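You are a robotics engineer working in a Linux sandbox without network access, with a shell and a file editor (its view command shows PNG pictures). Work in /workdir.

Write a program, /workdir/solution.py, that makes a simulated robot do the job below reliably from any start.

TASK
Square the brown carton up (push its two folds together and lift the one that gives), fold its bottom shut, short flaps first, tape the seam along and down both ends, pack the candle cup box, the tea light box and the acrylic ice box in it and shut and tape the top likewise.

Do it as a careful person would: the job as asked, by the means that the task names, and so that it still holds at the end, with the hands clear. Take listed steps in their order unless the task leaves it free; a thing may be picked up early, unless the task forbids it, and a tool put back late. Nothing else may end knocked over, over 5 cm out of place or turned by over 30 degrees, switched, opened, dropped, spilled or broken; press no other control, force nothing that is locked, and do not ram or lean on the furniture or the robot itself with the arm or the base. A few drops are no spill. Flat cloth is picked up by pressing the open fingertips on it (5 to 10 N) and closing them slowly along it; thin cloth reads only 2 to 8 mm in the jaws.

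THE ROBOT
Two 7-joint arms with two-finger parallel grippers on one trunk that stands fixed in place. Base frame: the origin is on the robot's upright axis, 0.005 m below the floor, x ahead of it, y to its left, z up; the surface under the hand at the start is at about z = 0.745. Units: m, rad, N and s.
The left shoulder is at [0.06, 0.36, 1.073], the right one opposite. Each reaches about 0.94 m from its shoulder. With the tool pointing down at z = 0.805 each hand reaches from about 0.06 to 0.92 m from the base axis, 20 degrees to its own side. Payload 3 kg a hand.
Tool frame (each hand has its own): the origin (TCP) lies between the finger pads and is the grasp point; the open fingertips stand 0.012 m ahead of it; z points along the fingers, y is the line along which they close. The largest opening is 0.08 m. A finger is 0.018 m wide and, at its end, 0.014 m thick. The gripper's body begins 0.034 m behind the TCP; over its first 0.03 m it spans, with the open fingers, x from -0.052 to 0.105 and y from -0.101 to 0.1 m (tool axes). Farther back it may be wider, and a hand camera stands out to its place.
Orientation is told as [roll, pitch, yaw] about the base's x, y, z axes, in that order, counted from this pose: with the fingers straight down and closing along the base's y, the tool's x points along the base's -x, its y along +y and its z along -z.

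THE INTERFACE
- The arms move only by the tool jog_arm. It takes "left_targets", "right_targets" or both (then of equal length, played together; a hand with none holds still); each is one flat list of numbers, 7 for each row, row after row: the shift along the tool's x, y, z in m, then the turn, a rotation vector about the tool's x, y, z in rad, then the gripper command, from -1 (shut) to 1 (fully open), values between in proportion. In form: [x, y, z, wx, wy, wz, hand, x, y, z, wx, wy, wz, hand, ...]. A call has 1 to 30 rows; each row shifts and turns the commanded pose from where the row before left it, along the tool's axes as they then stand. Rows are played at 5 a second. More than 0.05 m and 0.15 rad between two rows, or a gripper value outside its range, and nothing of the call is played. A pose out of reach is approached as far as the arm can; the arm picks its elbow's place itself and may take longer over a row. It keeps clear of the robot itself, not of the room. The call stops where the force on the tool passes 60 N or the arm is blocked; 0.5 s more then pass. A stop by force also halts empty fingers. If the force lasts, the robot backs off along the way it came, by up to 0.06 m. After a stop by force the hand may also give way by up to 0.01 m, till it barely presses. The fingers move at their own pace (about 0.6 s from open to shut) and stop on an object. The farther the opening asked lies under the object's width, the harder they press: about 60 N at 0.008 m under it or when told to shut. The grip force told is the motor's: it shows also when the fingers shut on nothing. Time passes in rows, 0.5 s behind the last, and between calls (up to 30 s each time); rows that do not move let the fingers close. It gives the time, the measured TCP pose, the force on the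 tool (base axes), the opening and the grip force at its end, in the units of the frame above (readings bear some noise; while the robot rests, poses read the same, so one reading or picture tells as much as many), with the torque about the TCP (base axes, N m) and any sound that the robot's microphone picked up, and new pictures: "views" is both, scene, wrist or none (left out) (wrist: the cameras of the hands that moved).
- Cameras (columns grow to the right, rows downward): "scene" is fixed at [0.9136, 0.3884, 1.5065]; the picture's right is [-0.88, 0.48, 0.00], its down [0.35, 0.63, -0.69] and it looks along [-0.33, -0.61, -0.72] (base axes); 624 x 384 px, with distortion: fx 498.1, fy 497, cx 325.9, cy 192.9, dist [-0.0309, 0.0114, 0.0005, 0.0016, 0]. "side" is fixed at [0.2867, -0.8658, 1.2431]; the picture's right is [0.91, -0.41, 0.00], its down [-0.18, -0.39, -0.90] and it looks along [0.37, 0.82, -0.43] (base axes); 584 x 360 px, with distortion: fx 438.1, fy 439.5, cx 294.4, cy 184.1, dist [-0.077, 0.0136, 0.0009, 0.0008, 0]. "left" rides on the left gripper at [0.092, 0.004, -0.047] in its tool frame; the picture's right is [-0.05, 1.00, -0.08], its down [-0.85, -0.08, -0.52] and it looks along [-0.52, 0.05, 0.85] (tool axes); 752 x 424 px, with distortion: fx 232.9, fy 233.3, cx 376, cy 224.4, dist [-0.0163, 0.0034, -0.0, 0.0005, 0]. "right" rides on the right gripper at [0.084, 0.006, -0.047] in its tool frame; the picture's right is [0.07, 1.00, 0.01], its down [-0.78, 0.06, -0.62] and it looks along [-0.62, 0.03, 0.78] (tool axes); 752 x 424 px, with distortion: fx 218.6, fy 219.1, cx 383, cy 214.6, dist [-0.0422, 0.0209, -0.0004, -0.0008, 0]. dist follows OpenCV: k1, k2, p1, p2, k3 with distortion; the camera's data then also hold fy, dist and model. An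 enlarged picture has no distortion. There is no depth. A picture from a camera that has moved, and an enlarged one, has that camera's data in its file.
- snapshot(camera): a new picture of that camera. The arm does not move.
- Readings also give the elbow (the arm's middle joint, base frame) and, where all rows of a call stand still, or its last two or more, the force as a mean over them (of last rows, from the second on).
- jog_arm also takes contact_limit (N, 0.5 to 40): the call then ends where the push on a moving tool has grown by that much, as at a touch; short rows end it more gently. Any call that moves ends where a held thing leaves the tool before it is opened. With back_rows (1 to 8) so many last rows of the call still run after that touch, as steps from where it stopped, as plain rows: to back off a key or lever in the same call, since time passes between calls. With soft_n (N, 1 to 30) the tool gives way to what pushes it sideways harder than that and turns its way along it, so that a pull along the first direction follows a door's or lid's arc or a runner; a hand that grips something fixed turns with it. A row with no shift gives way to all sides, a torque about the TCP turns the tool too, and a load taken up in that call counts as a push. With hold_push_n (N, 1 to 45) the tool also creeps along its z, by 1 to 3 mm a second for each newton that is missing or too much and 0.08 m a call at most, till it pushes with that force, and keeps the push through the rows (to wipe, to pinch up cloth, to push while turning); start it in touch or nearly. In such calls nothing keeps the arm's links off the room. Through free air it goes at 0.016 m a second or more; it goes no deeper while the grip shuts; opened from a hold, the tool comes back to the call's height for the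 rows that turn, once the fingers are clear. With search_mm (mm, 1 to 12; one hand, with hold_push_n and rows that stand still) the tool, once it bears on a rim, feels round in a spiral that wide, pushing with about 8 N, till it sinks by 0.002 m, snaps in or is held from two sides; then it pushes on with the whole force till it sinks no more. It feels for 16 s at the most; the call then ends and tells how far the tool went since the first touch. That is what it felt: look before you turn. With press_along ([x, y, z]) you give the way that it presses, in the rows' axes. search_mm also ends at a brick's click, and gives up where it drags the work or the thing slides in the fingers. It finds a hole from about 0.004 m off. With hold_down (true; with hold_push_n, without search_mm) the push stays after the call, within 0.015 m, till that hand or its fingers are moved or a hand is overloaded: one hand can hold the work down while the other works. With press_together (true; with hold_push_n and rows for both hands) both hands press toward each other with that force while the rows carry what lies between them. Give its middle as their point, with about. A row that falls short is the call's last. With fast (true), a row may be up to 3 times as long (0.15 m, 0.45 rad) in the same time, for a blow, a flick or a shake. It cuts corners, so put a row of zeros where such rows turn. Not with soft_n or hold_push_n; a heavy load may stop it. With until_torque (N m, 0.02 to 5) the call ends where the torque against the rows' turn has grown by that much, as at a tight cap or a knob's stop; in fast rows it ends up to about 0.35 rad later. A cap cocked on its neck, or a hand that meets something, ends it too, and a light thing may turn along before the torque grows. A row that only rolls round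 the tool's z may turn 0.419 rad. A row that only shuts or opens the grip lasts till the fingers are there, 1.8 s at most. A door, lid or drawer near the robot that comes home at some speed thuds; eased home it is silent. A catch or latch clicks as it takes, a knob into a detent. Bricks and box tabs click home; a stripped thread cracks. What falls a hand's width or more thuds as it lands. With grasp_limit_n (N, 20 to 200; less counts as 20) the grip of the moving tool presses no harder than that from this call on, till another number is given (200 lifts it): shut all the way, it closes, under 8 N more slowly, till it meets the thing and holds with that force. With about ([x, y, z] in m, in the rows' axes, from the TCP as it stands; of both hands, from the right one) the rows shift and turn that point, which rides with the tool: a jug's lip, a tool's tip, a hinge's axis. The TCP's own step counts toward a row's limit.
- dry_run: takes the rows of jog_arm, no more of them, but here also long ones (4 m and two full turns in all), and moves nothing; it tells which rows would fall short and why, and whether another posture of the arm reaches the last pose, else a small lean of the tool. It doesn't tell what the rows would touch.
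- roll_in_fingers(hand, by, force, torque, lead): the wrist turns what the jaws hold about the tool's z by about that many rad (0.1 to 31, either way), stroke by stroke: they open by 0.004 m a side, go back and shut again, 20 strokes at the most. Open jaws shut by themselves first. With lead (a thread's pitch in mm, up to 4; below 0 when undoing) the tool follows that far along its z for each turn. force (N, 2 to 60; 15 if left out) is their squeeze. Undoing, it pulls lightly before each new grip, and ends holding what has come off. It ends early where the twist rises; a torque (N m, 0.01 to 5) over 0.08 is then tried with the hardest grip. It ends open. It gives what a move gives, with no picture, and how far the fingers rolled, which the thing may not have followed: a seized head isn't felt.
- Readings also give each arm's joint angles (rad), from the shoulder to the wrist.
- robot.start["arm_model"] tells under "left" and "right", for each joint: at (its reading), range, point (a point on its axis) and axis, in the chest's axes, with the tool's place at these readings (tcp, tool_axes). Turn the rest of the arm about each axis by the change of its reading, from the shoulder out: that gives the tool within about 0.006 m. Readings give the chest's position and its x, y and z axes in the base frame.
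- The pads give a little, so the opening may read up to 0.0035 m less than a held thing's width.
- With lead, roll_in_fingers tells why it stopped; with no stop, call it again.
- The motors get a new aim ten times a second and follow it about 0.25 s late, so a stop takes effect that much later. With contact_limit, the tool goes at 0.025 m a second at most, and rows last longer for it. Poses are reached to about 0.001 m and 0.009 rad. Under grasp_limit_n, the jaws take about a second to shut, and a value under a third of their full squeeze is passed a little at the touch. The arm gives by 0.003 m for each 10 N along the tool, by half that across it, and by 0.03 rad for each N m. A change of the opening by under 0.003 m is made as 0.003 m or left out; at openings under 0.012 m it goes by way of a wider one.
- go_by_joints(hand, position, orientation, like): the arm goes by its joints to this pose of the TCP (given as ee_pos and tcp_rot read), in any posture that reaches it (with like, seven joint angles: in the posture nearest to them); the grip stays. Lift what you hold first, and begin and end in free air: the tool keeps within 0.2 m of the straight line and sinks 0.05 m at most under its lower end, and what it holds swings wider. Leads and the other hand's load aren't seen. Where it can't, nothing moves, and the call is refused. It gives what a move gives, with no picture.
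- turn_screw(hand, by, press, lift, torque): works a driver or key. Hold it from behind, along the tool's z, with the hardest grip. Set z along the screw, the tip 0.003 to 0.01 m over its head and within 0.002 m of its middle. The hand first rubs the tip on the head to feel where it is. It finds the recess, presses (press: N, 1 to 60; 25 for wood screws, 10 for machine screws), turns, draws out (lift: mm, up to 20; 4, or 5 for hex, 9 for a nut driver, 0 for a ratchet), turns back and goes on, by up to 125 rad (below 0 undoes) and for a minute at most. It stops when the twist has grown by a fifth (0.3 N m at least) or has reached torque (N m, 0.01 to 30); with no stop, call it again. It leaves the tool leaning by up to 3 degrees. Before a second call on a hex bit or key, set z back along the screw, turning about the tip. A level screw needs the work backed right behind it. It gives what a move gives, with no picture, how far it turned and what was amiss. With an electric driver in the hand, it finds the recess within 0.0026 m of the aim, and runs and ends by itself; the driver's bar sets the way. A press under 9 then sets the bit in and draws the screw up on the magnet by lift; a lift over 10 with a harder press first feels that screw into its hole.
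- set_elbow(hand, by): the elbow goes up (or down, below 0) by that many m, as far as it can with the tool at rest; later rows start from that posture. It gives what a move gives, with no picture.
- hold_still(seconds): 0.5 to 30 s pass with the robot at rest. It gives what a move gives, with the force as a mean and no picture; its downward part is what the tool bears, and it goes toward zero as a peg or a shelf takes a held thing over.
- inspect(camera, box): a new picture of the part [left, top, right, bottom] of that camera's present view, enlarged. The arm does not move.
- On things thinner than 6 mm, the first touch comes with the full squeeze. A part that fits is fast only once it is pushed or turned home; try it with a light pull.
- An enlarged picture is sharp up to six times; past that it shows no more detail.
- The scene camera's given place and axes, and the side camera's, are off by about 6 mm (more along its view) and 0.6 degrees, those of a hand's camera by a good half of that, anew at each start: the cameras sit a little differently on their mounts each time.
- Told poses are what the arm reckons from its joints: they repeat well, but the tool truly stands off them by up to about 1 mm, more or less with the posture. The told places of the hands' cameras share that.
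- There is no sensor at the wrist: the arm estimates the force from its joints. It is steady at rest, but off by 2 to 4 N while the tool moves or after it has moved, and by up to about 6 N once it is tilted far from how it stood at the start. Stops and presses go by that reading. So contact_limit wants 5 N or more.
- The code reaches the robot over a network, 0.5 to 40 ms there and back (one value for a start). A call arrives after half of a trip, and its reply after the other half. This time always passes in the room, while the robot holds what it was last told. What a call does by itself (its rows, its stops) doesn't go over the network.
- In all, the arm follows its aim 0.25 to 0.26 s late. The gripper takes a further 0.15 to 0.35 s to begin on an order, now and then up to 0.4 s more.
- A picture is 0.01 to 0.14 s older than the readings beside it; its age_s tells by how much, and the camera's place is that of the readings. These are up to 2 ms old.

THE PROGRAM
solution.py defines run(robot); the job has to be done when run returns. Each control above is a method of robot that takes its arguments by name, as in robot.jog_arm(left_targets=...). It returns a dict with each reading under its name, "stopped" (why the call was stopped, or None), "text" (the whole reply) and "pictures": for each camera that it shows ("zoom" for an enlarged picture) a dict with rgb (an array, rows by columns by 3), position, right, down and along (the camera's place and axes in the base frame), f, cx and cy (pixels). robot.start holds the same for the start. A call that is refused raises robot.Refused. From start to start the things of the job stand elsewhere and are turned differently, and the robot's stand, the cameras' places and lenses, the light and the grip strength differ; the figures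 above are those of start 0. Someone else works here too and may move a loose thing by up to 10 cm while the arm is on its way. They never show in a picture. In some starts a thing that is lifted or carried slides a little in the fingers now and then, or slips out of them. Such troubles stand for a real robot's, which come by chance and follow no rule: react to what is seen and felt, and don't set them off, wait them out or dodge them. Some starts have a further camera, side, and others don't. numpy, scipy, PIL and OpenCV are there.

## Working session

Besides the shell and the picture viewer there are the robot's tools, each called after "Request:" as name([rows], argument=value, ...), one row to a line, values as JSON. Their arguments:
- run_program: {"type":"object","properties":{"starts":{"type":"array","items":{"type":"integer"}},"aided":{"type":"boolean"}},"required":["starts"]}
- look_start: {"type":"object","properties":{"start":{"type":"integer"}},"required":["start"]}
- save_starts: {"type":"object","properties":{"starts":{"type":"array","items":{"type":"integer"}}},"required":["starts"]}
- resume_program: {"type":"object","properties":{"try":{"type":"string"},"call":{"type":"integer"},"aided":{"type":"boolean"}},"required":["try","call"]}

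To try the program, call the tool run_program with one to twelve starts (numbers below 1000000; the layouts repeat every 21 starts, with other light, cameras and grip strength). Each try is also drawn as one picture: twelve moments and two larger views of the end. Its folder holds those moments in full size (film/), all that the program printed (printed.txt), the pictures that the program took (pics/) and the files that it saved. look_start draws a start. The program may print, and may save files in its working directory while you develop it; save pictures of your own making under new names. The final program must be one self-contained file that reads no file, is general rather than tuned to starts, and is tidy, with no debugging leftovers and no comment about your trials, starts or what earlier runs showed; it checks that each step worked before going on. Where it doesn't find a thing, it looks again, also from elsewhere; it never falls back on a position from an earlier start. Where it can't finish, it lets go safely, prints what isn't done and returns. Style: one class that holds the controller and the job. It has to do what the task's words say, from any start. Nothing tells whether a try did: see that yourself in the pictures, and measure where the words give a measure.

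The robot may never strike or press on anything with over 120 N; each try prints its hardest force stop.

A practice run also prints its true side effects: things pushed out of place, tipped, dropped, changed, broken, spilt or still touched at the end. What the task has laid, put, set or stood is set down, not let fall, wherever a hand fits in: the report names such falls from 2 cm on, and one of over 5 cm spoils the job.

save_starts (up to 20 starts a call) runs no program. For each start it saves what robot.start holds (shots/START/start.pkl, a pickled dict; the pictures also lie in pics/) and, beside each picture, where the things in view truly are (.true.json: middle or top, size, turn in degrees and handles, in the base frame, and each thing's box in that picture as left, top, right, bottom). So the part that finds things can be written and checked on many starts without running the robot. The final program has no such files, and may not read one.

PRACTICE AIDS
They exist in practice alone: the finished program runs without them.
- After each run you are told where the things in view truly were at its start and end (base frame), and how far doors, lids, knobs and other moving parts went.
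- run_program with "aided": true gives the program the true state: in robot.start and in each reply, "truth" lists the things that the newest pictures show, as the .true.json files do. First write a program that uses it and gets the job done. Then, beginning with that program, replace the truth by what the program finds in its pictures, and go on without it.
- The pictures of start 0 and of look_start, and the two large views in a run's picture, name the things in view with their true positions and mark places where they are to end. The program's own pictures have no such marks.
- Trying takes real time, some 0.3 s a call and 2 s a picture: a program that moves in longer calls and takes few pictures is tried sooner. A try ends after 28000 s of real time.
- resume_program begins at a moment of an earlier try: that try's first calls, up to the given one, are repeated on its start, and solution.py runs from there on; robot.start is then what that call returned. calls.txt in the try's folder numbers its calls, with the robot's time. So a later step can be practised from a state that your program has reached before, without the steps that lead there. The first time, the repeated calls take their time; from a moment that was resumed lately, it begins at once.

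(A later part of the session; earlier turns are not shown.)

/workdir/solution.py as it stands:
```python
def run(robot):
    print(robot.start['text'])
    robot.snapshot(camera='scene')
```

```bash
cd /workdir && ls && wc -l src/*.py && cat dev/final.sh && cat src/e_handle.py
```

```text
__pycache__
crop.py
data
dev
mont.py
old
pics
runs
shots
show.py
solution.py
src
start0
tmp
   220 src/a_head.py
   368 src/a_image.py
   241 src/a_poses.py
   149 src/b_motion.py
   125 src/c_look.py
   160 src/d_plan.py
   213 src/e_handle.py
    73 src/f_open.py
   175 src/g_flaps.py
   133 src/h_tape.py
    67 src/j_job.py
   115 src/x_aid.py
  2039 total
#!/bin/bash
cd /workdir; python3 - <<'P'
import glob, re
s = ''.join(open(f).read() for f in sorted(glob.glob('src/[a-w]_*.py')))
s = re.sub(r'^ *self\.log\(.*\n', '', s, flags=re.M)
s = re.sub(r'\n+(class |# ------)', r'\n\n\n\1', s)
s = re.sub(r'\n+(    # ------)', r'\n\n\1', s)
open('solution.py', 'w').write(s.rstrip() + '\n\n\ndef run(robot):\n    CartonJob(robot).run()\n')
P
python3 -m py_compile solution.py; wc solution.py
    # ------------------------------------------------------------------ handling things

    def tow(self, hand, pose, item, steps):
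        self.move({hand: pose}, speed=0.05, contact_limit=8)
        require(length(self.pose(hand)[0] - pose[0]) < 0.004, "the fingers met something beside the " + item.name)
        if pose[2] == OPEN:
            self.set_jaws(hand, *[0.068 / -pose[1][2, 2] - 0.002] * 2)
        else:
            self.close_on(hand, item)
        self.log("towing", self.gap(hand), self.reading[hand + "_finger_force"], self.pose(hand)[0] - pose[0])
        self.follow({hand: [carried(pose[:2], item, step) for step in steps]}, speed=0.07, spin=0.4)
        self.settle([hand], pose[2])

    def drag(self, hand, pose, item, steps):
        self.move({hand: raised(pose, 0.006)}, speed=0.08)
        require(not self.move({hand: raised(pose, -0.012)}, speed=0.012, contact_limit=6),
                "the fingers do not meet the " + item.name)
        self.follow({hand: [carried(self.aim[hand], item, step) for step in steps[:1] * 5 + steps]}, speed=0.07, spin=0.4,
                    hold_push_n={"carton": 16, "tape gun": 11}.get(item.name, 7), press_along=(-UP @ pose[1]).tolist())
        self.aim[hand] = self.pose(hand)

    def way_to_slide(self, steps, blocks):
        """The means, the hand and its pose that bring a thing along most easily, and the steps that they reach."""
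        item, options = steps[0], []
        for draw, ways, bias in ((self.tow, tows(item), 0), (self.drag, presses(item), 12)):
            for hand, pose in ways:
                poses = [carried(pose, item, step) for step in steps]
                count = max(2, len([*takewhile(lambda there: strain(hand, *there[:2]) < 0.993, poses)]))
                effort = max(toil(hand, there, blocks) for there in poses[:count]) + 50 * (strain(hand, *pose[:2]) > 0.993)
                options.append((effort + bias + 5 * pose[1][2, 2] - 2 * count, draw, hand, pose, steps[:count]))
        return min(options, key=first)[1:]

    def slide(self, item, goal):
        """Draws a thing over the table toward a goal, in the fingers or under their pressing tips."""
        blocks = blocks_of(self.others(item))
        draw, hand, pose, steps = self.way_to_slide(between(item, goal), blocks)
        least = min(room(hand, carried(pose, item, step), blocks) for step in steps)
        require(least > (-0.04 if self.carton.lying else -0.01), "the %s cannot be got at" % item.name)
        self.make_way(hand)
        self.approach(item, {hand: back_from(pose, 0.05)})
        draw(hand, pose, item, steps)
        self.log("slid", least)
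        self.withdraw([hand], 0.04)
        item.middle, item.yaw = steps[-1].middle, steps[-1].yaw
        self.find(item)

    def take(self, item, goals, pitches=PITCHES):
        """Grips a thing in the way that suits both its place and one of its goals, and lifts it. Returns that goal."""
        blocks = blocks_of(self.others(item))
        _, hand, pose, goal = min([(toil(hand, pose, blocks) + toil(hand, carried(pose, item, goal), blocks), hand, pose, goal)
                                   for hand, pose in grips(item, pitches) for goal in goals], key=first)
        self.make_way(hand)
        self.settle([hand], OPEN)
        self.approach(item, {hand: raised(pose, 0.05)})
        require(self.move({hand: pose}, speed=0.05, contact_limit=8), "the fingers met something beside the " + item.name)
        empty = self.close_on(hand, item)
        position, axes = self.pose(hand)
        offset = axes.T @ (item.middle - position) * [1, 0, 1]
        self.load = SimpleNamespace(hand=hand, item=item, offset=offset, axes=pose[1].T @ axes_of(item), empty=empty)
        self.shift([hand], UP * 0.06, speed=0.08)
        self.check_load()
        return goal

    def close_on(self, hand, item):
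        """Grips the gun with full force and a box, whichever face it lies on, with the least. For that the jaws stop
        just short of it and are then asked for its width, which their least step takes them a millimetre past.
        Returns the gap at which they would stand with nothing between them."""
        if item is self.gun:
            self.set_jaws(hand, 0, 0)
            return 0.0
        for box, dent in product(laid(item, item.middle[2] - item.size[2] / 2), (0, 0.001, 0.002)):
            wide = box.size[1] - dent + 0.002
            self.set_jaws(hand, wide + 0.006, wide)
            empty = min(self.gap(hand), wide + 0.0005) - LEAST_STEP
            self.set_jaws(hand, empty + 0.0009)
            self.log("closed", 1000 * (empty - box.size[1]), 1000 * (self.gap(hand) - empty), self.reading[hand + "_finger_force"])
            if self.squeezes(hand, empty):
                vars(item).update(vars(box))
                return empty
        raise RuntimeError("the fingers do not meet the " + item.name)

    def squeezes(self, hand, empty):
        return self.gap(hand) > empty + 0.00015 or self.reading[hand + "_finger_force"] > 1.1

    def load_width(self):
        return HANDLE if self.load.item is self.gun else self.load.item.size[1]

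    def has_load(self):
        hand = self.load.hand
        return abs(self.gap(hand) - self.load_width()) < 0.005 and self.squeezes(hand, self.load.empty)

    def keeps_hold(self, hand):
        """Whether a hand still has the thing or the flap that it has shut on, if any."""
        if self.load and self.load.hand == hand:
            return self.has_load()
        return self.grip[hand] != SHUT or self.gap(hand) > 0.0012

    def check_load(self):
        require(self.has_load(), "the %s is not in the fingers" % self.load.item.name)

    def look_at_load(self, hand, droops=(0,)):
        """Sees with a hand's camera how the held thing sits between the fingers, where it may have drooped by such angles."""
        load, views, found = self.load, self.look([hand]), []
        self.check_load()
        position, axes = self.pose(load.hand)
        for droop in droops:
            seen = changed(load.item, middle=position + axes @ load.offset, frame=axes @ load.axes, yaw=0.0, pitch=droop)
            knobs = [(seen, "middle", seen.frame[:, axis] * 0.004) for axis in (0, 2)] + [(seen, "pitch", 5.0)]
            found.append((fit(views, [seen], knobs, span=40), seen))
        support, seen = max(found, key=first)
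        self.log("load", seen, support)
        if support > 0.35:
            load.offset, load.axes = axes.T @ (seen.middle - position), axes.T @ axes_of(seen)

    def holding(self, goal):
        """The pose of the hand that brings the held thing to a goal."""
        axes = axes_of(goal) @ self.load.axes.T
        return goal.middle - axes @ self.load.offset, axes

    def set_down(self, goal, over=0.02, slack=0.008):
        """Lowers the held thing to a goal, feeling its way from so high over it, and lets it go."""
        hand, item = self.load.hand, self.load.item
        self.travel({hand: raised(self.holding(goal), over + 0.04)})
        self.look_at_load(hand)
        pose = self.holding(goal)
        self.move({hand: raised(pose, over + 0.03)}, {hand: raised(pose, over)}, speed=0.08)
        self.follow({hand: [raised(pose, height) for height in np.linspace(0.006, -0.002, 5)]}, speed=0.05, contact_limit=7)
        self.log("lowered", self.pose(hand)[0] - pose[0])
        self.check_load()
        require(self.pose(hand)[0][2] - pose[0][2] < slack, "the %s does not go down" % item.name)
        self.settle([hand], jaws(self.load_width() + 0.009))
        item.middle, item.yaw, self.load = goal.middle, goal.yaw, None
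        self.withdraw([hand], 0.035, speed=0.05)
        self.shift([hand], UP * over)

    def bring(self, item, goal):
        """Lifts a thing to a goal if one grip suits both places, or else slides it toward there."""
        blocks = blocks_of(self.others(item))
        if any(room(hand, carried(pose, item, goal), blocks) > 0.002 for hand, pose in self.free_grips(item)):
            self.set_down(self.take(item, [goal]))
        else:
            self.slide(item, goal)

    def uncover(self, item, pitches):
        """Shifts the squared carton where that leaves room to grip a thing. Returns whether it did."""
        shift = self.uncovering(item, pitches) if self.squared else None
        if shift is not None:
            self.bring_carton(self.carton.middle + shift)
        return shift is not None

    def clear_away(self, item, busy, pitches=PITCHES):
        """Brings a thing out of the busy points' way and to where it can be gripped."""
        if not self.free_grips(item):
            self.uncover(item, PITCHES)
        self.find(item)
        for _ in range(6):
            if self.free_grips(item, pitches) and clearance(busy, blocks_of([item])) > 0.008:
                return
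            needed = pitches if self.free_grips(item) else PITCHES
            if self.free_grips(item) and (spot := self.free_spot(item, busy, pitches)):
                self.bring(item, spot)
            elif self.uncover(item, needed):
                self.find(item)
            else:
                self.bring(item, self.within_grasp(item, self.others(item), needed))
        raise RuntimeError("the %s stays in the way" % item.name)

    def make_room(self, busy):
        """Clears the boxes from the busy points, first those that are free to grip."""
        boxes = [box for box in self.boxes if clearance(busy, blocks_of([box])) < 0.012]
        while boxes:
            boxes.sort(key=lambda box: not self.free_grips(box))
            self.clear_away(boxes.pop(0), busy)

    def way_of_gun(self, *fixed):
        """The room that it takes to draw the tape gun within reach past these things."""
        gun = self.gun
        if most_room(grips(gun, PITCHES), 0, blocks_of([self.leaflet])) > 0.002:
            return taken_up([dict(grips(gun, PITCHES))], [])
        steps = between(gun, self.within_grasp(gun, fixed))
        _, hand, pose, _ = self.way_to_slide(steps, blocks_of(fixed))
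        return taken_up([{hand: carried(pose, gun, step)} for step in steps], steps)

    def make_room_to_open(self):
        self.plan_work()
        work = self.work
        work.flat, work.room_to_open = self.plan_opening()
        work.gun_way = self.way_of_gun(self.leaflet, changed(work.flat, angle=35.0))
        busy = np.r_[work.room_to_open, taken_up([], between(self.carton, work.flat))]
        self.make_room(busy)
        if clearance(work.place[None] + UP * self.gun.middle[2], blocks_of([self.gun])) < 0.15:
            self.clear_away(self.gun, busy)

    def fetch_gun(self):
        """Draws the tape gun within reach while the carton still lies low under the forearm."""
        if not self.free_grips(self.gun):
            self.make_room(np.r_[self.work.room_to_open, self.way_of_gun(self.leaflet, self.carton)])
            self.clear_away(self.gun, taken_up([dict(raising(self.carton, 0.04))], []))
            self.find(self.carton)
        self.work.gun, self.work.gun_way = self.gun, NOWHERE

    def make_room_to_tape(self):
        self.make_room(np.r_[self.work.room_ahead, taken_up([dict(grips(self.gun, PITCHES))], [])])

    def put_gun_back(self):
        gun, home = self.gun, self.gun_home
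        for distance in (0.02, 0.03, 0.034, 0.037, 0.04):
            self.find(gun)
            if near(gun, home, distance, 500 * distance):
                return
            self.bring(gun, home)
        raise RuntimeError("the tape gun is not in its place")
```

```bash
cd /workdir && cat src/a_head.py src/a_poses.py src/b_motion.py
```

```text
"""Erects a flat carton, tapes its bottom, packs three boxes into it and tapes its top."""
import re
from contextlib import suppress
from itertools import islice, product, takewhile
from types import SimpleNamespace

import cv2
import numpy as np
from scipy.optimize import minimize
from scipy.spatial.transform import Rotation

X, Y, UP = np.eye(3)
DOWN = np.diag([-1.0, 1.0, -1.0])
NOWHERE = np.zeros((0, 3))
HANDS = ("left", "right")
SIDE = {"left": 1.0, "right": -1.0}
OTHER = {"left": "right", "right": "left"}
OPEN, SHUT, LEAST_STEP = 1.0, -1.0, 0.003
ARM, TABLE = 0.715, 0.743
ATTEMPTS, MOST_CALLS = 5, 30
REST = [0.0, -0.3, 0.0, 2.4, 0.0, 1.0, 0.0]
# Where the left hand looks round from: x, y, z, turn inward and tilt. The right hand mirrors it.
SURVEY = ((0.48, 0.2, 1.16, 0, -12), (0.72, 0.25, 1.1, 0, 0), (0.6, 0.17, 1.13, 85, -8), (0.6, 0.14, 1.13, 165, -15))

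# The carton, in metres: wall lengths, hinge heights over its middle, flaps.
LENGTH, WIDTH, BOARD = 0.19, 0.135, 0.0035
LONG_HINGE, SHORT_HINGE, FLAP = 0.0503, 0.046, 0.0675
TO_FLAP_TIPS, TO_SHUT_FACE = 0.119, 0.0538
FLAT = 2.0
# Opening it: the angle between its walls, how far the hands press past the folds, and the lean of each hand.
OPENING = ((FLAT, -0.02, 10, 20), (FLAT, 0, 10, 20), (FLAT, 0.018, 10, 20), (6, 0.018, 10, 20), (15, 0.012, 10, 20),
           (30, 0.007, 10, 20), (45, 0.005, 12, 25), (60, 0.001, 25, 30), (72, 0.001, 31, 30), (83, 0.001, 31, 30))
# Pushing a flap: its fold, how far from its hinge it is touched, and the hand's lean.
# The pads meet the flap squarely as long as they can: slanted, they slip, and the light carton slides away.
PUSHING = ((-62, 0.05, 62), (-25, 0.044, 84), (0, 0.044, 84), (15, 0.043, 74), (30, 0.043, 62), (45, 0.0385, 57),
           (60, 0.03, 57), (90, 0.027, 57), (105, 0.024, 57), (130, 0.021, 55))
# Rolling the tape on: places along the seam, and the slope of the gun there.
SEAM = ((0.08, 10), (0.055, 10), (0.025, 10), (-0.005, 10), (-0.025, -5), (-0.045, -18), (-0.065, -32), (-0.085, -45))
# The roller's outermost places: along the seam, over the carton's middle, and the slope of the gun.
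TAPE_CORNERS = ((0.14, 0.1, 10), (0.14, 0.007, 10), (-0.085, 0.062, -45), (-0.12, 0.064, -65), (-0.11, 0.005, -65))

BOXES = {
    "candle cup box": (0.115, 0.052, 0.042),
    "tea light box": (0.12, 0.042, 0.038),
    "acrylic ice box": (0.075, 0.05, 0.04),
}
# Where each goes, along the carton from its middle and over the table, and the roll and the pitch of the hand that
# sets it there: rolled, the hand dips deeper into the opening.
PACKING = {
    "candle cup box": (0.0365, 0.042, 15, 12),
    "tea light box": (-0.0365, 0.043, -15, 12),
    "acrylic ice box": (0.025, 0.0705, 0, 0),
}
# The leans along a box with which a hand may grip it.
PITCHES = (0, -22, 22)

# Colours, as Lab's a and b over its lightness.
TINTS = {"candle cup box": (0.0, 0.0), "tea light box": (-0.26, -0.14), "acrylic ice box": (0.33, -0.39),
         "tape gun": (0.68, 0.47), "leaflet": (0.0, 0.05)}
CELL = 0.003
SETTING, SQUEEZE, HANDLE = 7, 0.005, 0.022
HOLDING_FORCE, ROLLING_FORCE = 20, 8

# Points over a hand's body, camera and neck in the tool frame, and over the end of a forearm from the wrist's joint.
HAND = np.array([*product((-0.045, 0.03), (-0.101, -0.05, 0, 0.05, 0.101), (-0.034, -0.07, -0.11)),
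                 *product((0.074, 0.111), (-0.022, 0.022), (-0.05, -0.086)),
                 *((*rim, z) for rim in ((0.06, 0), (0, 0.06), (-0.06, 0), (0, -0.06)) for z in (-0.16, -0.2, -0.24, -0.29))])
FOREARM = np.array([*product((0.04, -0.05, -0.14), (-0.045, 0.04, 0.125), (-0.04, 0.04))])
# The camera and the edges of a fingertip in the tool frame; three places on the tape gun, from where it is gripped.
CAMERA = np.array([0.088, 0.0, -0.047])
FINGERTIP = np.array([[0.0065, 0, 0.012], [-0.0065, 0, 0.012], [0.009, 0, 0.0095], [-0.009, 0, 0.0095]])
ROLL_TOP = np.array([0.074, 0.0275, 0.0245])
ROLLER = np.array([0.1807, -0.0327, 0.0])
SIDE_PLATE = np.array([0.14, -0.01, -0.029])


def require(condition, complaint):
    if not condition:
        raise RuntimeError(complaint)


def first(entry):
    return entry[0]


# ---------------------------------------------------------------------- geometry

def length(v):
    return np.linalg.norm(v, axis=-1)


def unit(v):
    return v / length(v)[..., None]


def cos(degrees):
    return np.cos(np.radians(degrees))


def sin(degrees):
    return np.sin(np.radians(degrees))


def wrap(degrees, period=360):
    return (degrees + period / 2) % period - period / 2


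def heading(degrees):
    return np.array([cos(degrees), sin(degrees), 0.0])


def bearing(v):
    return np.degrees(np.arctan2(v @ Y, v @ X))


def turn(axis, degrees):
    return Rotation.from_rotvec(np.radians(degrees) * np.asarray(axis, float)).as_matrix()


def frame(z, x):
    """The axes whose z is given and whose x lies nearest to the given one."""
    z = unit(z)
    x = unit(x - z * (x @ z))
    return np.column_stack([x, np.cross(z, x), z])


def slant(out, degrees):
    """The upright, leant toward `out`."""
    return UP * cos(degrees) + out * sin(degrees)


def lean(out, degrees):
    """A tool that points down, its wrist and its camera leant toward `out`."""
    return frame(-slant(out, degrees), slant(out, degrees + 90))


def touching(point, normal, axes):
    """The tool position at which the fingertips touch a plane at `point`."""
    tip = axes[:, 2] * 0.012
    return point - tip + normal * (tip @ normal - min(FINGERTIP @ axes.T @ normal))


def jaws(opening):
    return float(np.clip(opening / 0.04 - 1, -1, 1))


def back_from(pose, distance):
    return (pose[0] - pose[1][:, 2] * distance, *pose[1:])


def raised(pose, height):
    return (pose[0] + UP * height, *pose[1:])


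def alike(pose, other):
    return length(pose[0] - other[0]) < 0.02 and Rotation.from_matrix(pose[1].T @ other[1]).magnitude() < 0.15


# ---------------------------------------------------------------------- the arms

def shoulder(hand):
    return np.array([0.06, 0.36 * SIDE[hand], 1.073])


def nearer_hands(item):
    return sorted(HANDS, key=lambda hand: length(shoulder(hand) - item.middle))


def wrist(hand, position, axes):
    """Where the wrist's joint stands from the shoulder."""
    flange = position - axes[:, 2] * 0.21 - shoulder(hand)
    return flange - 0.088 * unit(flange - axes[:, 2] * (flange @ axes[:, 2:]))


def middle_roll(hand, position):
    return bearing(position - shoulder(hand)) - 45 * SIDE[hand]


def roll_of(hand, position, axes):
    """By how many degrees the tool is rolled from the middle of the wrist's range."""
    return wrap(bearing(np.cross(axes[:, 1], UP) - axes[:, 0]) - middle_roll(hand, position))


def swing_and_roll(hand, position, axes, before):
    """Splits an orientation into a tilt and a roll that stays in the wrist's range, or close to the roll before."""
    normal = np.cross(-UP, axes[:, 2])
    tilt = normal / max(np.linalg.norm(normal), 1e-9) * np.arccos(np.clip(-axes[2, 2], -1, 1))
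    roll = np.radians(middle_roll(hand, position) + roll_of(hand, position, axes))
    step = wrap(roll - before, 2 * np.pi)
    return np.r_[tilt, before + step if abs(step) < 0.4 else roll]


def forearm(joint):
    """The direction of the forearm that brings the wrist's joint to its place."""
    reach = length(joint)[..., None]
    slope = np.arcsin(joint[..., 2:] / reach) - np.arccos(np.minimum((reach + 0.0476 / reach) / 0.786, 1)) - 0.21
    return unit(joint * [1, 1, 0]) * np.cos(slope) + UP * np.sin(slope)


def strain(hand, position, axes):
    """How near a pose comes to the other hand's home or to an end of the reach, the wrist's bend or its roll. 1 is the end."""
    joint = wrist(hand, position, axes)
    reach, sideways = length(joint) / ARM, unit(np.cross(UP, joint))
    bend = np.cross(forearm(joint), sideways) @ axes[:, 2] - (sideways @ axes[:, 2]) ** 2
    roll = abs(roll_of(hand, position, axes)) / (190 + 32 * axes[2, 2])
    across = 0.73 - SIDE[hand] * (position - axes[:, 2] * 0.1) @ Y
    return np.max([across, reach, 1.24 - reach, 0.78 + 0.4 * bend, 0.7 + 0.3 * roll], axis=0)


def arm_points(hand, position, axes, grip=OPEN):
    """Points over the outside of a hand and its forearm, the twelve of the fingers first."""
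    fingers = [(x, side * (0.02 * (grip + 1) + y), z) for side in (-1, 1) for x in (-0.009, 0.009)
               for y, z in ((0, 0.012), (0.014, 0.012), (0.02, -0.012))]
    joint = wrist(hand, position, axes)
    ahead = forearm(joint)
    hinge = unit(np.cross(ahead, axes[:, 2]))
    strut = (shoulder(hand) + joint)[..., None, :] + FOREARM @ np.stack([ahead, hinge, np.cross(ahead, hinge)], axis=-2)
    return np.concatenate([position[..., None, :] + np.r_[fingers, HAND] @ axes.T, strut], axis=-2)


# ---------------------------------------------------------------------- poses of the hands

def opening(carton, angle, press, prop_lean, lift_lean):
    """Both hands at the folds of the lying carton: one props the fold on the table, the other lifts the one that gives."""
    along, edge = heading(carton.yaw), FINGERTIP[3]
    prop, lifter = HANDS if along[1] < 0 else HANDS[::-1]
    low = carton.middle - along * LENGTH / 2
    high = carton.middle + along * LENGTH / 2 + slant(along, 90 - angle) * WIDTH
    prop_axes, lift_axes = lean(-along, prop_lean), lean(along, lift_lean)
    height = 0.0155 * sin(prop_lean) + 0.0025 * cos(prop_lean) + 0.0004 - BOARD
    steep = angle > 50
    inward = press / 2 + steep * (height * cos(angle) - BOARD) / sin(angle)
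    return {prop: (low + UP * height + along * inward - prop_axes @ edge, prop_axes, jaws(0.04)),
            lifter: (high - unit(high - low) * press / 2 + steep * (UP * 0.003 - along * 0.002) - lift_axes @ edge, lift_axes, jaws(0.04))}


def raising(carton, away=0.0):
    """The ways, (hand, pose), to take the bottom flap of the lying carton's uppermost wall, or to stand `away` from it."""
    along, bottom = heading(carton.yaw), heading(carton.yaw - 90)
    hinge = carton.middle + slant(along, 90 - carton.angle) * WIDTH + bottom * (LONG_HINGE + away)
    return [(hand, (*on_flap(hinge - slant(bottom, 45) * 0.014, bottom, along * along[1] * SIDE[hand], 45), OPEN))
            for hand in HANDS]


def dangling(pose, carton, goal, height):
    """Where a hand's pose on that flap comes to when the carton hangs so high over a goal."""
    out, camera = heading(goal.yaw + 90), turn(UP, goal.yaw - carton.yaw) @ pose[1][:, 0]
    return hinge_of(goal, out) + UP * (0.054 + height), frame(-slant(out, 5 + 83 * height), camera)


def sides(carton, long):
    """The outward direction of the long or the short wall that faces each hand."""
    out = heading(carton.yaw + 90 + (0 if long else carton.angle))
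    toward = out if long else heading(carton.yaw)
    return {hand: out * np.copysign(SIDE[hand], (out @ toward) * toward[1] * SIDE[hand]) for hand in HANDS}


def hinge_of(carton, out):
    """The middle of the upper hinge of the wall that faces `out`."""
    along, across = heading(carton.yaw), heading(carton.yaw + carton.angle)
    if abs(out @ along) < 0.1:
        return carton.middle + across * np.sign(out @ across) * WIDTH / 2 + UP * LONG_HINGE
    return carton.middle + along * np.sign(out @ along) * LENGTH / 2 + UP * SHORT_HINGE


def held_flaps(carton, long):
    """For each hand its flap: the hinge, the outward direction and the side of the hand's camera."""
    return {hand: (hinge_of(carton, out), out, np.cross(UP, out) * SIDE[hand]) for hand, out in sides(carton, long).items()}


def on_flap(hinge, out, camera, splay, tilt=None):
    """A hand that holds a flap which is splayed outward by so many degrees."""
    return hinge + slant(out, splay) * 0.05, frame(-slant(out, splay if tilt is None else tilt), camera)


def bending(flaps, splay, lift):
    return {hand: raised(on_flap(*flap, splay), lift) for hand, flap in flaps.items()}


def flap_index(carton, out):
    return int(np.argmax([heading(carton.yaw + side + wall) @ out for side in (-90, 90) for wall in (carton.angle, 180)]))


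def near_flap(carton):
    """The outward direction of the open flap that faces the robot, or else the left."""
    outs = [out for long in (False, True) for out in sides(carton, long).values()]
    return min(outs, key=lambda out: out @ [1, -0.5, 0] + (carton.folds[flap_index(carton, out)] > 20))


def far_side(carton):
    """The outward direction of the long wall that faces away from the robot."""
    return heading(wrap(carton.yaw + 90, 180))


def swivelling(carton, goal, by):
    """The carton's near flap at steps along a turn and a slide to a goal."""
    out, flaps = near_flap(carton), []
    for step in between(carton, changed(carton, middle=goal, yaw=carton.yaw + by)):
        turned = turn(UP, step.yaw - carton.yaw) @ out
        flaps.append((hinge_of(step, turned), turned, np.cross(turned, UP)))
    return flaps


def on_face(carton, out, fold, radius, axes):
    """A hand whose fingertips touch the outside of a flap that is folded inward by so many degrees."""
    normal = slant(out, 90 - fold)
    return touching(hinge_of(carton, out) + slant(out, -fold) * radius + normal * BOARD, normal, axes), axes, jaws(0.07)


def pushing(carton, outs, fold, away=0.0):
    """Hands that push their flaps in from the side, or stand `away` from them."""
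    folds, radii, leans = np.transpose(PUSHING)
    return {hand: back_from(on_face(carton, out, fold, np.interp(fold, folds, radii), lean(out, np.interp(fold, folds, leans))), away)
            for hand, out in outs.items()}


def pressing(carton, out):
    """The poses through which a hand presses a half folded long flap home from above."""
    return [on_face(carton, out, fold, 0.046, frame(-slant(out, 18), -out)) for fold in (35, 52, 67, 84, 100)]


def bracing(carton, hand):
    """The poses through which a hand presses its half folded long flap home with one finger, till the other one
    stands against the wall below."""
    hinge, out, camera = held_flaps(carton, True)[hand]
    axes, gap = frame(-slant(out, 35), camera), 0.057
    edge = axes[:, 2] * 0.012 + slant(out, -55) * gap / 2
    return [(hinge + slant(out, -fold) * 0.0445 + slant(out, 90 - fold) * BOARD - edge, axes, jaws(gap))
            for fold in (35, 52, 67, 84, 98)]


def trapping(carton, fold, height, away=0.0):
    """The left hand on the side edge of the far long flap, or `away` from it; the right one's open fingertips so high
    over both short flaps."""
    out, side = far_side(carton), np.cross(UP, far_side(carton))
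    flap = slant(out, -fold)
    edge = hinge_of(carton, out) + flap * 0.061 + side * (LENGTH / 2 - 0.013)
    return {"left": back_from((edge, frame(-side - flap * 0.15, -flap)), away),
            "right": (carton.middle - out * 0.03 + UP * (SHORT_HINGE + BOARD + 0.012 + height), frame(-UP, -out), OPEN)}


def clasping(carton, lift, turned, squeeze):
    """Both hands with their fingertips on the long walls of the carton, which is lifted and turned end over end."""
    outs, poses = sides(carton, True), {}
    for hand, out in outs.items():
        axes = turn(outs["left"], turned) @ lean(out, 77 + 26 * turned / 180)
        spot = carton.middle + UP * (lift - 0.009) + out * (WIDTH / 2 + BOARD - squeeze)
        poses[hand] = touching(spot, out, axes), axes, OPEN
    return poses


def shifting(carton):
    """The hands that take a standing carton along: one at an open flap if there is one, or else both at its walls."""
    if min(carton.folds) < 20:
        return {"left": on_flap(*swivelling(carton, carton.middle, 0)[0], 20)}
    return clasping(carton, 0.02, 2 * carton.lower_fold, -0.03)


def seam(carton):
    """The direction of the seam, away from the robot."""
    return heading(wrap(carton.yaw, 180))


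def rolling(carton, along, up, slope):
    """The tape gun with its roller at a place of the carton's section along the seam."""
    ahead = seam(carton)
    axes = frame(np.cross(ahead, UP), -slant(ahead, slope))
    return changed(thing("tape gun", carton.middle + ahead * along + UP * up - axes @ ROLLER), frame=axes)


def grips(item, pitches):
    """The ways, (hand, pose), to grip the tape gun by its handle or a box across its width."""
    along = heading(item.yaw)
    if item.name == "tape gun":
        return [("right", (item.middle + UP * 0.001, frame(-UP, -along), jaws(0.055)))]
    _, width, height = item.size
    poses = [(item.middle + UP * (height / 2 - 0.015) + slant(way, pitch) * 0.012, frame(-slant(way, pitch), -way),
              jaws(width + 0.016)) for way in (along, -along) for pitch in pitches]
    return [(hand, pose) for pose in poses for hand in HANDS]


def on_roll(gun, short, tilt, gap):
    """The way to set the edge of the right hand's far pad on the gun's roll, so far short of its middle."""
    roll = gun.middle + axes_of(gun) @ ROLL_TOP
    out = unit((roll - shoulder("right")) * [1, 1, 0])
    axes = frame(-slant(out, -tilt), np.cross(out, UP))
    return "right", (roll - out * short - axes @ [0, -gap / 2, 0.012], axes, jaws(gap))


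def presses(item):
    """The ways, (hand, pose), to set fingertips on a thing's top. On the tape gun they reach as far as they can."""
    if item.name == "tape gun":
        ways = [on_roll(item, short, tilt, 0.05) for short in (0.022, 0.028, 0.034, 0.04) for tilt in (33, 38)]
        return [min(ways, key=lambda way: max(strain("right", *way[1][:2]), 0.992))]
    if item.name == "carton":
        spot, yaws, grip = item.middle + heading(item.yaw) * LENGTH / 2 + UP * 0.008, range(0, 360, 45), OPEN
    else:
        spot, yaws, grip = item.middle + UP * item.size[2] / 2, (90, 270), jaws(item.size[0] - 0.045)
    return [(hand, (spot + UP * 0.012, frame(-UP, heading(item.yaw + yaw)), grip)) for yaw in yaws for hand in HANDS]


def tows(item):
    """The ways, (hand, pose), to grip a thing from afar: by an end, or the tape gun between its roll and the boss on its hub."""
    if item.name == "carton":
        return []
    if item.name in BOXES:
        return [(hand, (position - unit(axes[:, 2] * [1, 1, 0]) * (item.size[0] / 2 - 0.022), axes, grip))
                for hand, (position, axes, grip) in grips(item, (-22, 22, 35))]
    back = -heading(item.yaw)
    ways = [("right", (item.middle + back * 0.095 + UP * 0.001, lean(back, tilt), jaws(0.055))) for tilt in (0, 12, 24, 32)]
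    return ways + [on_roll(item, 0.0535 - 0.08 * cos(tilt), tilt, 0.08) for tilt in (14, 23)]


def carried(pose, item, goal):
    """Where a hand's pose on a thing comes to when the thing is brought to a goal."""
    spin = axes_of(goal) @ axes_of(item).T
    return (goal.middle + spin @ (pose[0] - item.middle), spin @ pose[1], *pose[2:])


def room(hand, pose, blocks):
    """How much a pose has to spare, in the arm's reach and round the hand."""
    return np.minimum(ARM * (1 - strain(hand, *pose[:2])), clearance(arm_points(hand, *pose), blocks))


def toil(hand, pose, blocks):
    """Ranks poses: by their strain, unless they lack reach or room."""
    effort = max(strain(hand, *pose[:2]), 0.88)
    return effort ** 8 + 1000 * max(effort - 0.985, 0) - 200 * min(room(hand, pose, blocks), 0.005)


def most_room(ways, shifts, blocks):
    """The room that the best of the ways has, for each shift of these."""
    return np.max([room(hand, (pose[0] + shifts, *pose[1:]), blocks) for hand, pose in ways], axis=0)


def reach_to_spare(stages, shifts):
    """How much reach the arms have to spare through all stages, for each shift of these."""
    return ARM * (1 - np.max([strain(hand, pose[0] + shifts, pose[1]) for stage in stages for hand, pose in stage.items()], axis=0))


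def taken_up(stages, items):
    """Points, about a centimetre apart, over the hands at all stages and over the things."""
    points = np.concatenate([arm_points(hand, *pose) for stage in stages for hand, pose in stage.items()] + [*map(outline, items)])
    return points[np.unique(np.round(points / 0.01), axis=0, return_index=True)[1]]


def leaving_room(options, count):
    """Of the options, (effort, thing at a place), the one that is easiest together with so many more apart from it."""
    options = sorted(options, key=first)[::len(options) // 700 + 1]
    efforts, rims = np.array([effort for effort, _ in options]), np.array([outline(item) for _, item in options])
    apart = free = np.array([clearance(rims, blocks_of([item])) > 0.042 for _, item in options])
    total = 1.01 * efforts
    for _ in range(count):
        further = np.where(free, efforts, 9)
        total, free = total + further.min(axis=1), free & apart[further.argmin(axis=1)]
    return options[total.argmin()][1]


def risk(*margins):
    """Grows steeply as any of the margins shrinks, and passes 1 before one is used up."""
    return sum(np.exp(-margin / 0.012) for margin in margins)
class CartonJob:
    """Drives the two arms through the whole job."""

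    def __init__(self, robot):
        self.robot = robot
        self.reading = robot.start
        self.aim = {hand: self.pose(hand) for hand in HANDS}
        self.grip = {hand: OPEN for hand in HANDS}
        self.wound = {hand: 0.0 for hand in HANDS}
        self.mounts = {hand: SimpleNamespace(error=np.zeros(6)) for hand in HANDS}
        self.table, self.table_edges = TABLE, []
        self.carton = self.gun = self.leaflet = None
        self.boxes = []
        self.work = self.gun_home = self.load = self.slipped = self.roller = None
        self.holding_down = self.squared = False

    # ------------------------------------------------------------------ moving

    def pose(self, hand):
        axes = Rotation.from_euler("xyz", self.reading[hand + "_tcp_rot"]).as_matrix() @ DOWN
        return np.array(self.reading[hand + "_ee_pos"]), axes

    def force(self, hand):
        return np.array(self.reading[hand + "_ft_force"])

    def gap(self, hand):
        return self.reading[hand + "_finger_gap"]

    def heard(self):
        return " ".join(re.findall("heard: (.*)", self.reading["text"]))

    def twist(self, hand):
        return abs(self.reading[hand + "_joint angles"][2])

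    def by_leaflet(self, hand, pose):
        return clearance(arm_points(hand, *pose), blocks_of([self.leaflet])) < 0.025

    def rows(self, goals, speed, spin):
        """Divides the ways through the goals, (position, axes, grip) for each hand, into rows."""
        now = {hand: (*self.aim[hand], self.grip[hand]) for hand in goals}
        rows = {hand: [] for hand in goals}
        for stage in zip(*goals.values()):
            legs, count = {}, 1
            for hand, goal in zip(goals, stage):
                start = now[hand]
                goal = tuple(goal) + (None,) * (3 - len(goal))
                end = now[hand] = tuple(a if b is None else b for a, b in zip(start, goal))
                first = swing_and_roll(hand, *start[:2], self.wound[hand])
                last = swing_and_roll(hand, *end[:2], first[3])
                self.wound[hand] = last[3]
                angle = np.linalg.norm((last - first)[:3]) + abs(last[3] - first[3])
                pace = min(speed, 0.06) if self.by_leaflet(hand, start) or self.by_leaflet(hand, end) else speed
                count = max(count, int(np.ceil(max(length(end[0] - start[0]) / pace, angle / spin) / 0.2)))
                legs[hand] = start[0], end[0], first, last, end[2]
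            for hand, (here, there, first, last, grip) in legs.items():
                for share in np.arange(1, count + 1) / count:
                    angles = first + (last - first) * share
                    axes = Rotation.from_rotvec(angles[:3]) * Rotation.from_rotvec(UP * angles[3])
                    rows[hand].append((here + (there - here) * share, axes.as_matrix() @ DOWN, grip))
        return rows

    def targets(self, hand, rows):
        position, axes = self.aim[hand]
        numbers = []
        for there, to_axes, grip in rows:
            numbers += [*axes.T @ (there - position), *Rotation.from_matrix(axes.T @ to_axes).as_rotvec(), grip]
            position, axes = there, to_axes
        return [float(number) for number in numbers]

    def follow(self, goals, speed=0.22, spin=0.7, **options):
        """Moves the hands through their goals. Returns False where a touch ended the move. It goes on after a row that
        fell a little short, after an alarm about a thing that is still held, and once after a jolt at the force limit."""
        rows, jolted = self.rows(goals, speed, spin), False
        for _ in range(MOST_CALLS):
            targets = {hand + "_targets": self.targets(hand, rows[hand][:30]) for hand in rows}
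            self.reading = self.robot.jog_arm(**targets, **options)
            stopped, short = self.reading["stopped"] or "", re.search(r"out of reach.*?row (\d+)", self.reading["text"])
            alarm = re.search(r"row (\d+) \((left|right) hand.*left the tool", stopped)
            jolt = not jolted and re.search(r"row (\d+).*its limit at 6[01] N", stopped)
            played = int((alarm or jolt or short or (0, 30))[1])
            wanted = {hand: rows[hand][:played][-1] for hand in rows}
            rows = {hand: [wanted[hand]] * bool(stopped) + rows[hand][played:] for hand in rows}
            for hand, row in wanted.items():
                self.aim[hand], self.grip[hand] = self.pose(hand) if stopped or short else row[:2], row[2]
            if alarm:
                require(self.keeps_hold(alarm[2]), stopped)
            elif stopped and not jolt:
                require("contact_limit" in options, stopped)
                return False
            require(not short or all(alike(row, self.aim[hand]) for hand, row in wanted.items()), "a pose was out of reach")
            if not all(rows.values()):
                return True
            if stopped or short:
                rows, jolted = self.rows(rows, 1.1 * speed, 0.72), jolted or jolt
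        raise RuntimeError("a move does not come to its end")

    def move(self, *stages, **options):
        """Moves the hands together through stages, each a goal for every hand."""
        return self.follow({hand: [stage[hand] for stage in stages] for hand in stages[0]}, **options)

    def shift(self, hands, by, **options):
        return self.move({hand: (self.aim[hand][0] + by,) for hand in hands}, **options)

    def withdraw(self, hands, distance, speed=0.1):
        self.move({hand: back_from(self.aim[hand], distance) for hand in hands}, speed=speed)

    def settle(self, hands=HANDS, grip=None, **options):
        """Lets the hands rest, so that their forces read true, and sets their fingers."""
        self.follow({hand: [(None, None, grip)] * 3 for hand in hands}, **options)

    def set_jaws(self, hand, *openings):
        self.follow({hand: [(None, None, jaws(opening)) for opening in openings for _ in range(4)]})

    def wait(self, seconds):
        self.reading = self.robot.hold_still(seconds=seconds)

    def above(self, hand, position, axes):
        """A place over all things on the table, as nearly above a pose as the arm reaches."""
        position = np.r_[position[:2], max(position[2], self.table + 0.32)]
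        while np.linalg.norm(wrist(hand, position, axes)) > 0.97 * ARM:
            position = position + unit((shoulder(hand) - position) * [1, 1, 0]) * 0.005
        return position

    def travel(self, goals):
        """Goes up, over and down to goals in free air. What the hands then lack is made up in the next move."""
        ways = {hand: [(self.above(hand, *self.aim[hand]),), (self.above(hand, *goal[:2]), *goal[1:]), goal, goal]
                for hand, goal in goals.items()}
        there = all(length(goal[0] - self.aim[hand][0]) < 0.005 for hand, goal in goals.items())
        self.follow({hand: way[2 * there:] for hand, way in ways.items()})
        self.aim.update({hand: self.pose(hand) for hand in goals})

    def home(self, *hands):
        """Brings hands aside, and unwinds an arm whose shoulder has twisted on the way."""
        goals = {hand: (np.array([0.45, 0.56 * SIDE[hand] - 0.04, self.table + 0.33]), DOWN) for hand in hands}
        try:
            if not all(alike(self.aim[hand], goals[hand]) for hand in hands):
                self.travel(goals)
        except RuntimeError as trouble:
            require(all(self.aim[hand][0][2] > self.table + 0.25 and self.keeps_hold(hand) for hand in hands), trouble)
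        for hand, goal in goals.items():
            if self.twist(hand) > 0.6 or not alike(self.aim[hand], goal):
                with suppress(self.robot.Refused):
                    self.reading = self.robot.go_by_joints(hand=hand, position=goal[0].tolist(), orientation=[0, 0, 0], like=REST)
                self.aim[hand] = self.pose(hand)

    def make_way(self, hand):
        if not self.holding_down:
            self.home(OTHER[hand])
```

```bash
cd /workdir && ls runs | tail -15; ls runs/116_start119 runs/117*; sed -n 66,112p runs/116_start119/calls.txt | cut -c1-260; cat runs/116_start119/printed.txt; cat runs/117*/printed.txt; cat solution.py
```

```text
114_start90
115_start100
116_start114
116_start115
116_start116
116_start117
116_start118
116_start119
116_start120
116_start121
116_start122
116_start123
116_start129
116_start133
117_start119
runs/116_start119:
calls.txt
film
film.png
pics
printed.txt
solution.py

runs/117_start119:
calls.txt
film
film.png
pics
printed.txt
solution.py
66 197.8 s jog_arm
67 199.0 s jog_arm
68 200.7 s jog_arm
69 202.1 s jog_arm
70 204.2 s jog_arm
71 205.7 s jog_arm
72 206.6 s jog_arm
73 210.9 s jog_arm
74 213.9 s jog_arm
75 215.0 s jog_arm
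76 217.1 s jog_arm
77 218.2 s jog_arm
78 222.7 s jog_arm
79 223.8 s jog_arm
80 225.4 s jog_arm
81 226.8 s jog_arm
82 228.8 s jog_arm
83 230.0 s jog_arm
84 230.9 s jog_arm
85 235.3 s jog_arm
86 238.2 s jog_arm
87 239.4 s jog_arm
88 241.5 s jog_arm
89 242.6 s jog_arm
90 247.3 s jog_arm
91 248.4 s jog_arm
92 250.1 s jog_arm
93 251.4 s jog_arm
94 253.6 s jog_arm
95 254.7 s jog_arm
96 255.6 s jog_arm
97 260.2 s jog_arm
98 263.1 s jog_arm
99 264.2 s jog_arm
100 266.4 s jog_arm
101 267.5 s jog_arm
102 272.4 s jog_arm
103 273.5 s jog_arm
104 275.2 s jog_arm
105 276.5 s jog_arm
106 280.2 s jog_arm
107 281.3 s jog_arm
108 286.1 s jog_arm
109 289.0 s jog_arm
110 290.1 s jog_arm
111 295.9 s jog_arm
112 297.1 s jog_arm
Trouble: stopped in row 9 (right hand): the force on the tool passed its limit at 94 N (the readings are from after the stop); the commanded pose is now the measured one
Trouble: stopped in row 8 (right hand): the force on the tool passed its limit at 79 N (the readings are from after the stop); the commanded pose is now the measured one
Trouble: stopped in row 8 (right hand): the force on the tool passed its limit at 102 N (the readings are from after the stop); the commanded pose is now the measured one
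The carton is packed, shut and taped.
time: 228.8
left_ee_pos: [0.4501, 0.5197, 1.073]
left_tcp_rot: [0.0, 0.001, 0.002]
left_ft_force: [-0.8, -1.1, -0.6]
left_moment: [0.24, 0.04, -0.1]
left_finger_gap: 0.0798
left_finger_force: 0.0
left_joint angles: [-0.66, -0.394, 0.253, 2.464, 0.11, 1.065, -0.478]
left_elbow: [0.0348, 0.3141, 1.3951]
right_ee_pos: [0.4165, -0.1779, 0.7666]
right_tcp_rot: [0.002, 0.002, 1.047]
right_ft_force: [-0.4, -0.2, 1.8]
right_moment: [-0.02, 0.14, -0.08]
right_finger_gap: 0.0798
right_finger_force: 0.0
right_joint angles: [-0.175, 0.408, 0.469, 2.615, -0.846, 0.241, 0.047]
right_elbow: [0.2569, -0.3569, 1.334]
right joints allow a turn about the tool's z of: [3.491, -4.014]
chest position: [-0.0002, -0.0002, 1.0731]
chest axes: [[1.0, 0.0001, 0.0001], [-0.0001, 1.0, 0.0001], [-0.0001, -0.0001, 1.0]]
stops so far: 2, the hardest at 94 N
stopped in row 8 (right hand): the force on the tool passed its limit at 79 N (the readings are from after the stop); the commanded pose is now the measured one
def run(robot):
    print(robot.start['text'])
    robot.snapshot(camera='scene')
```

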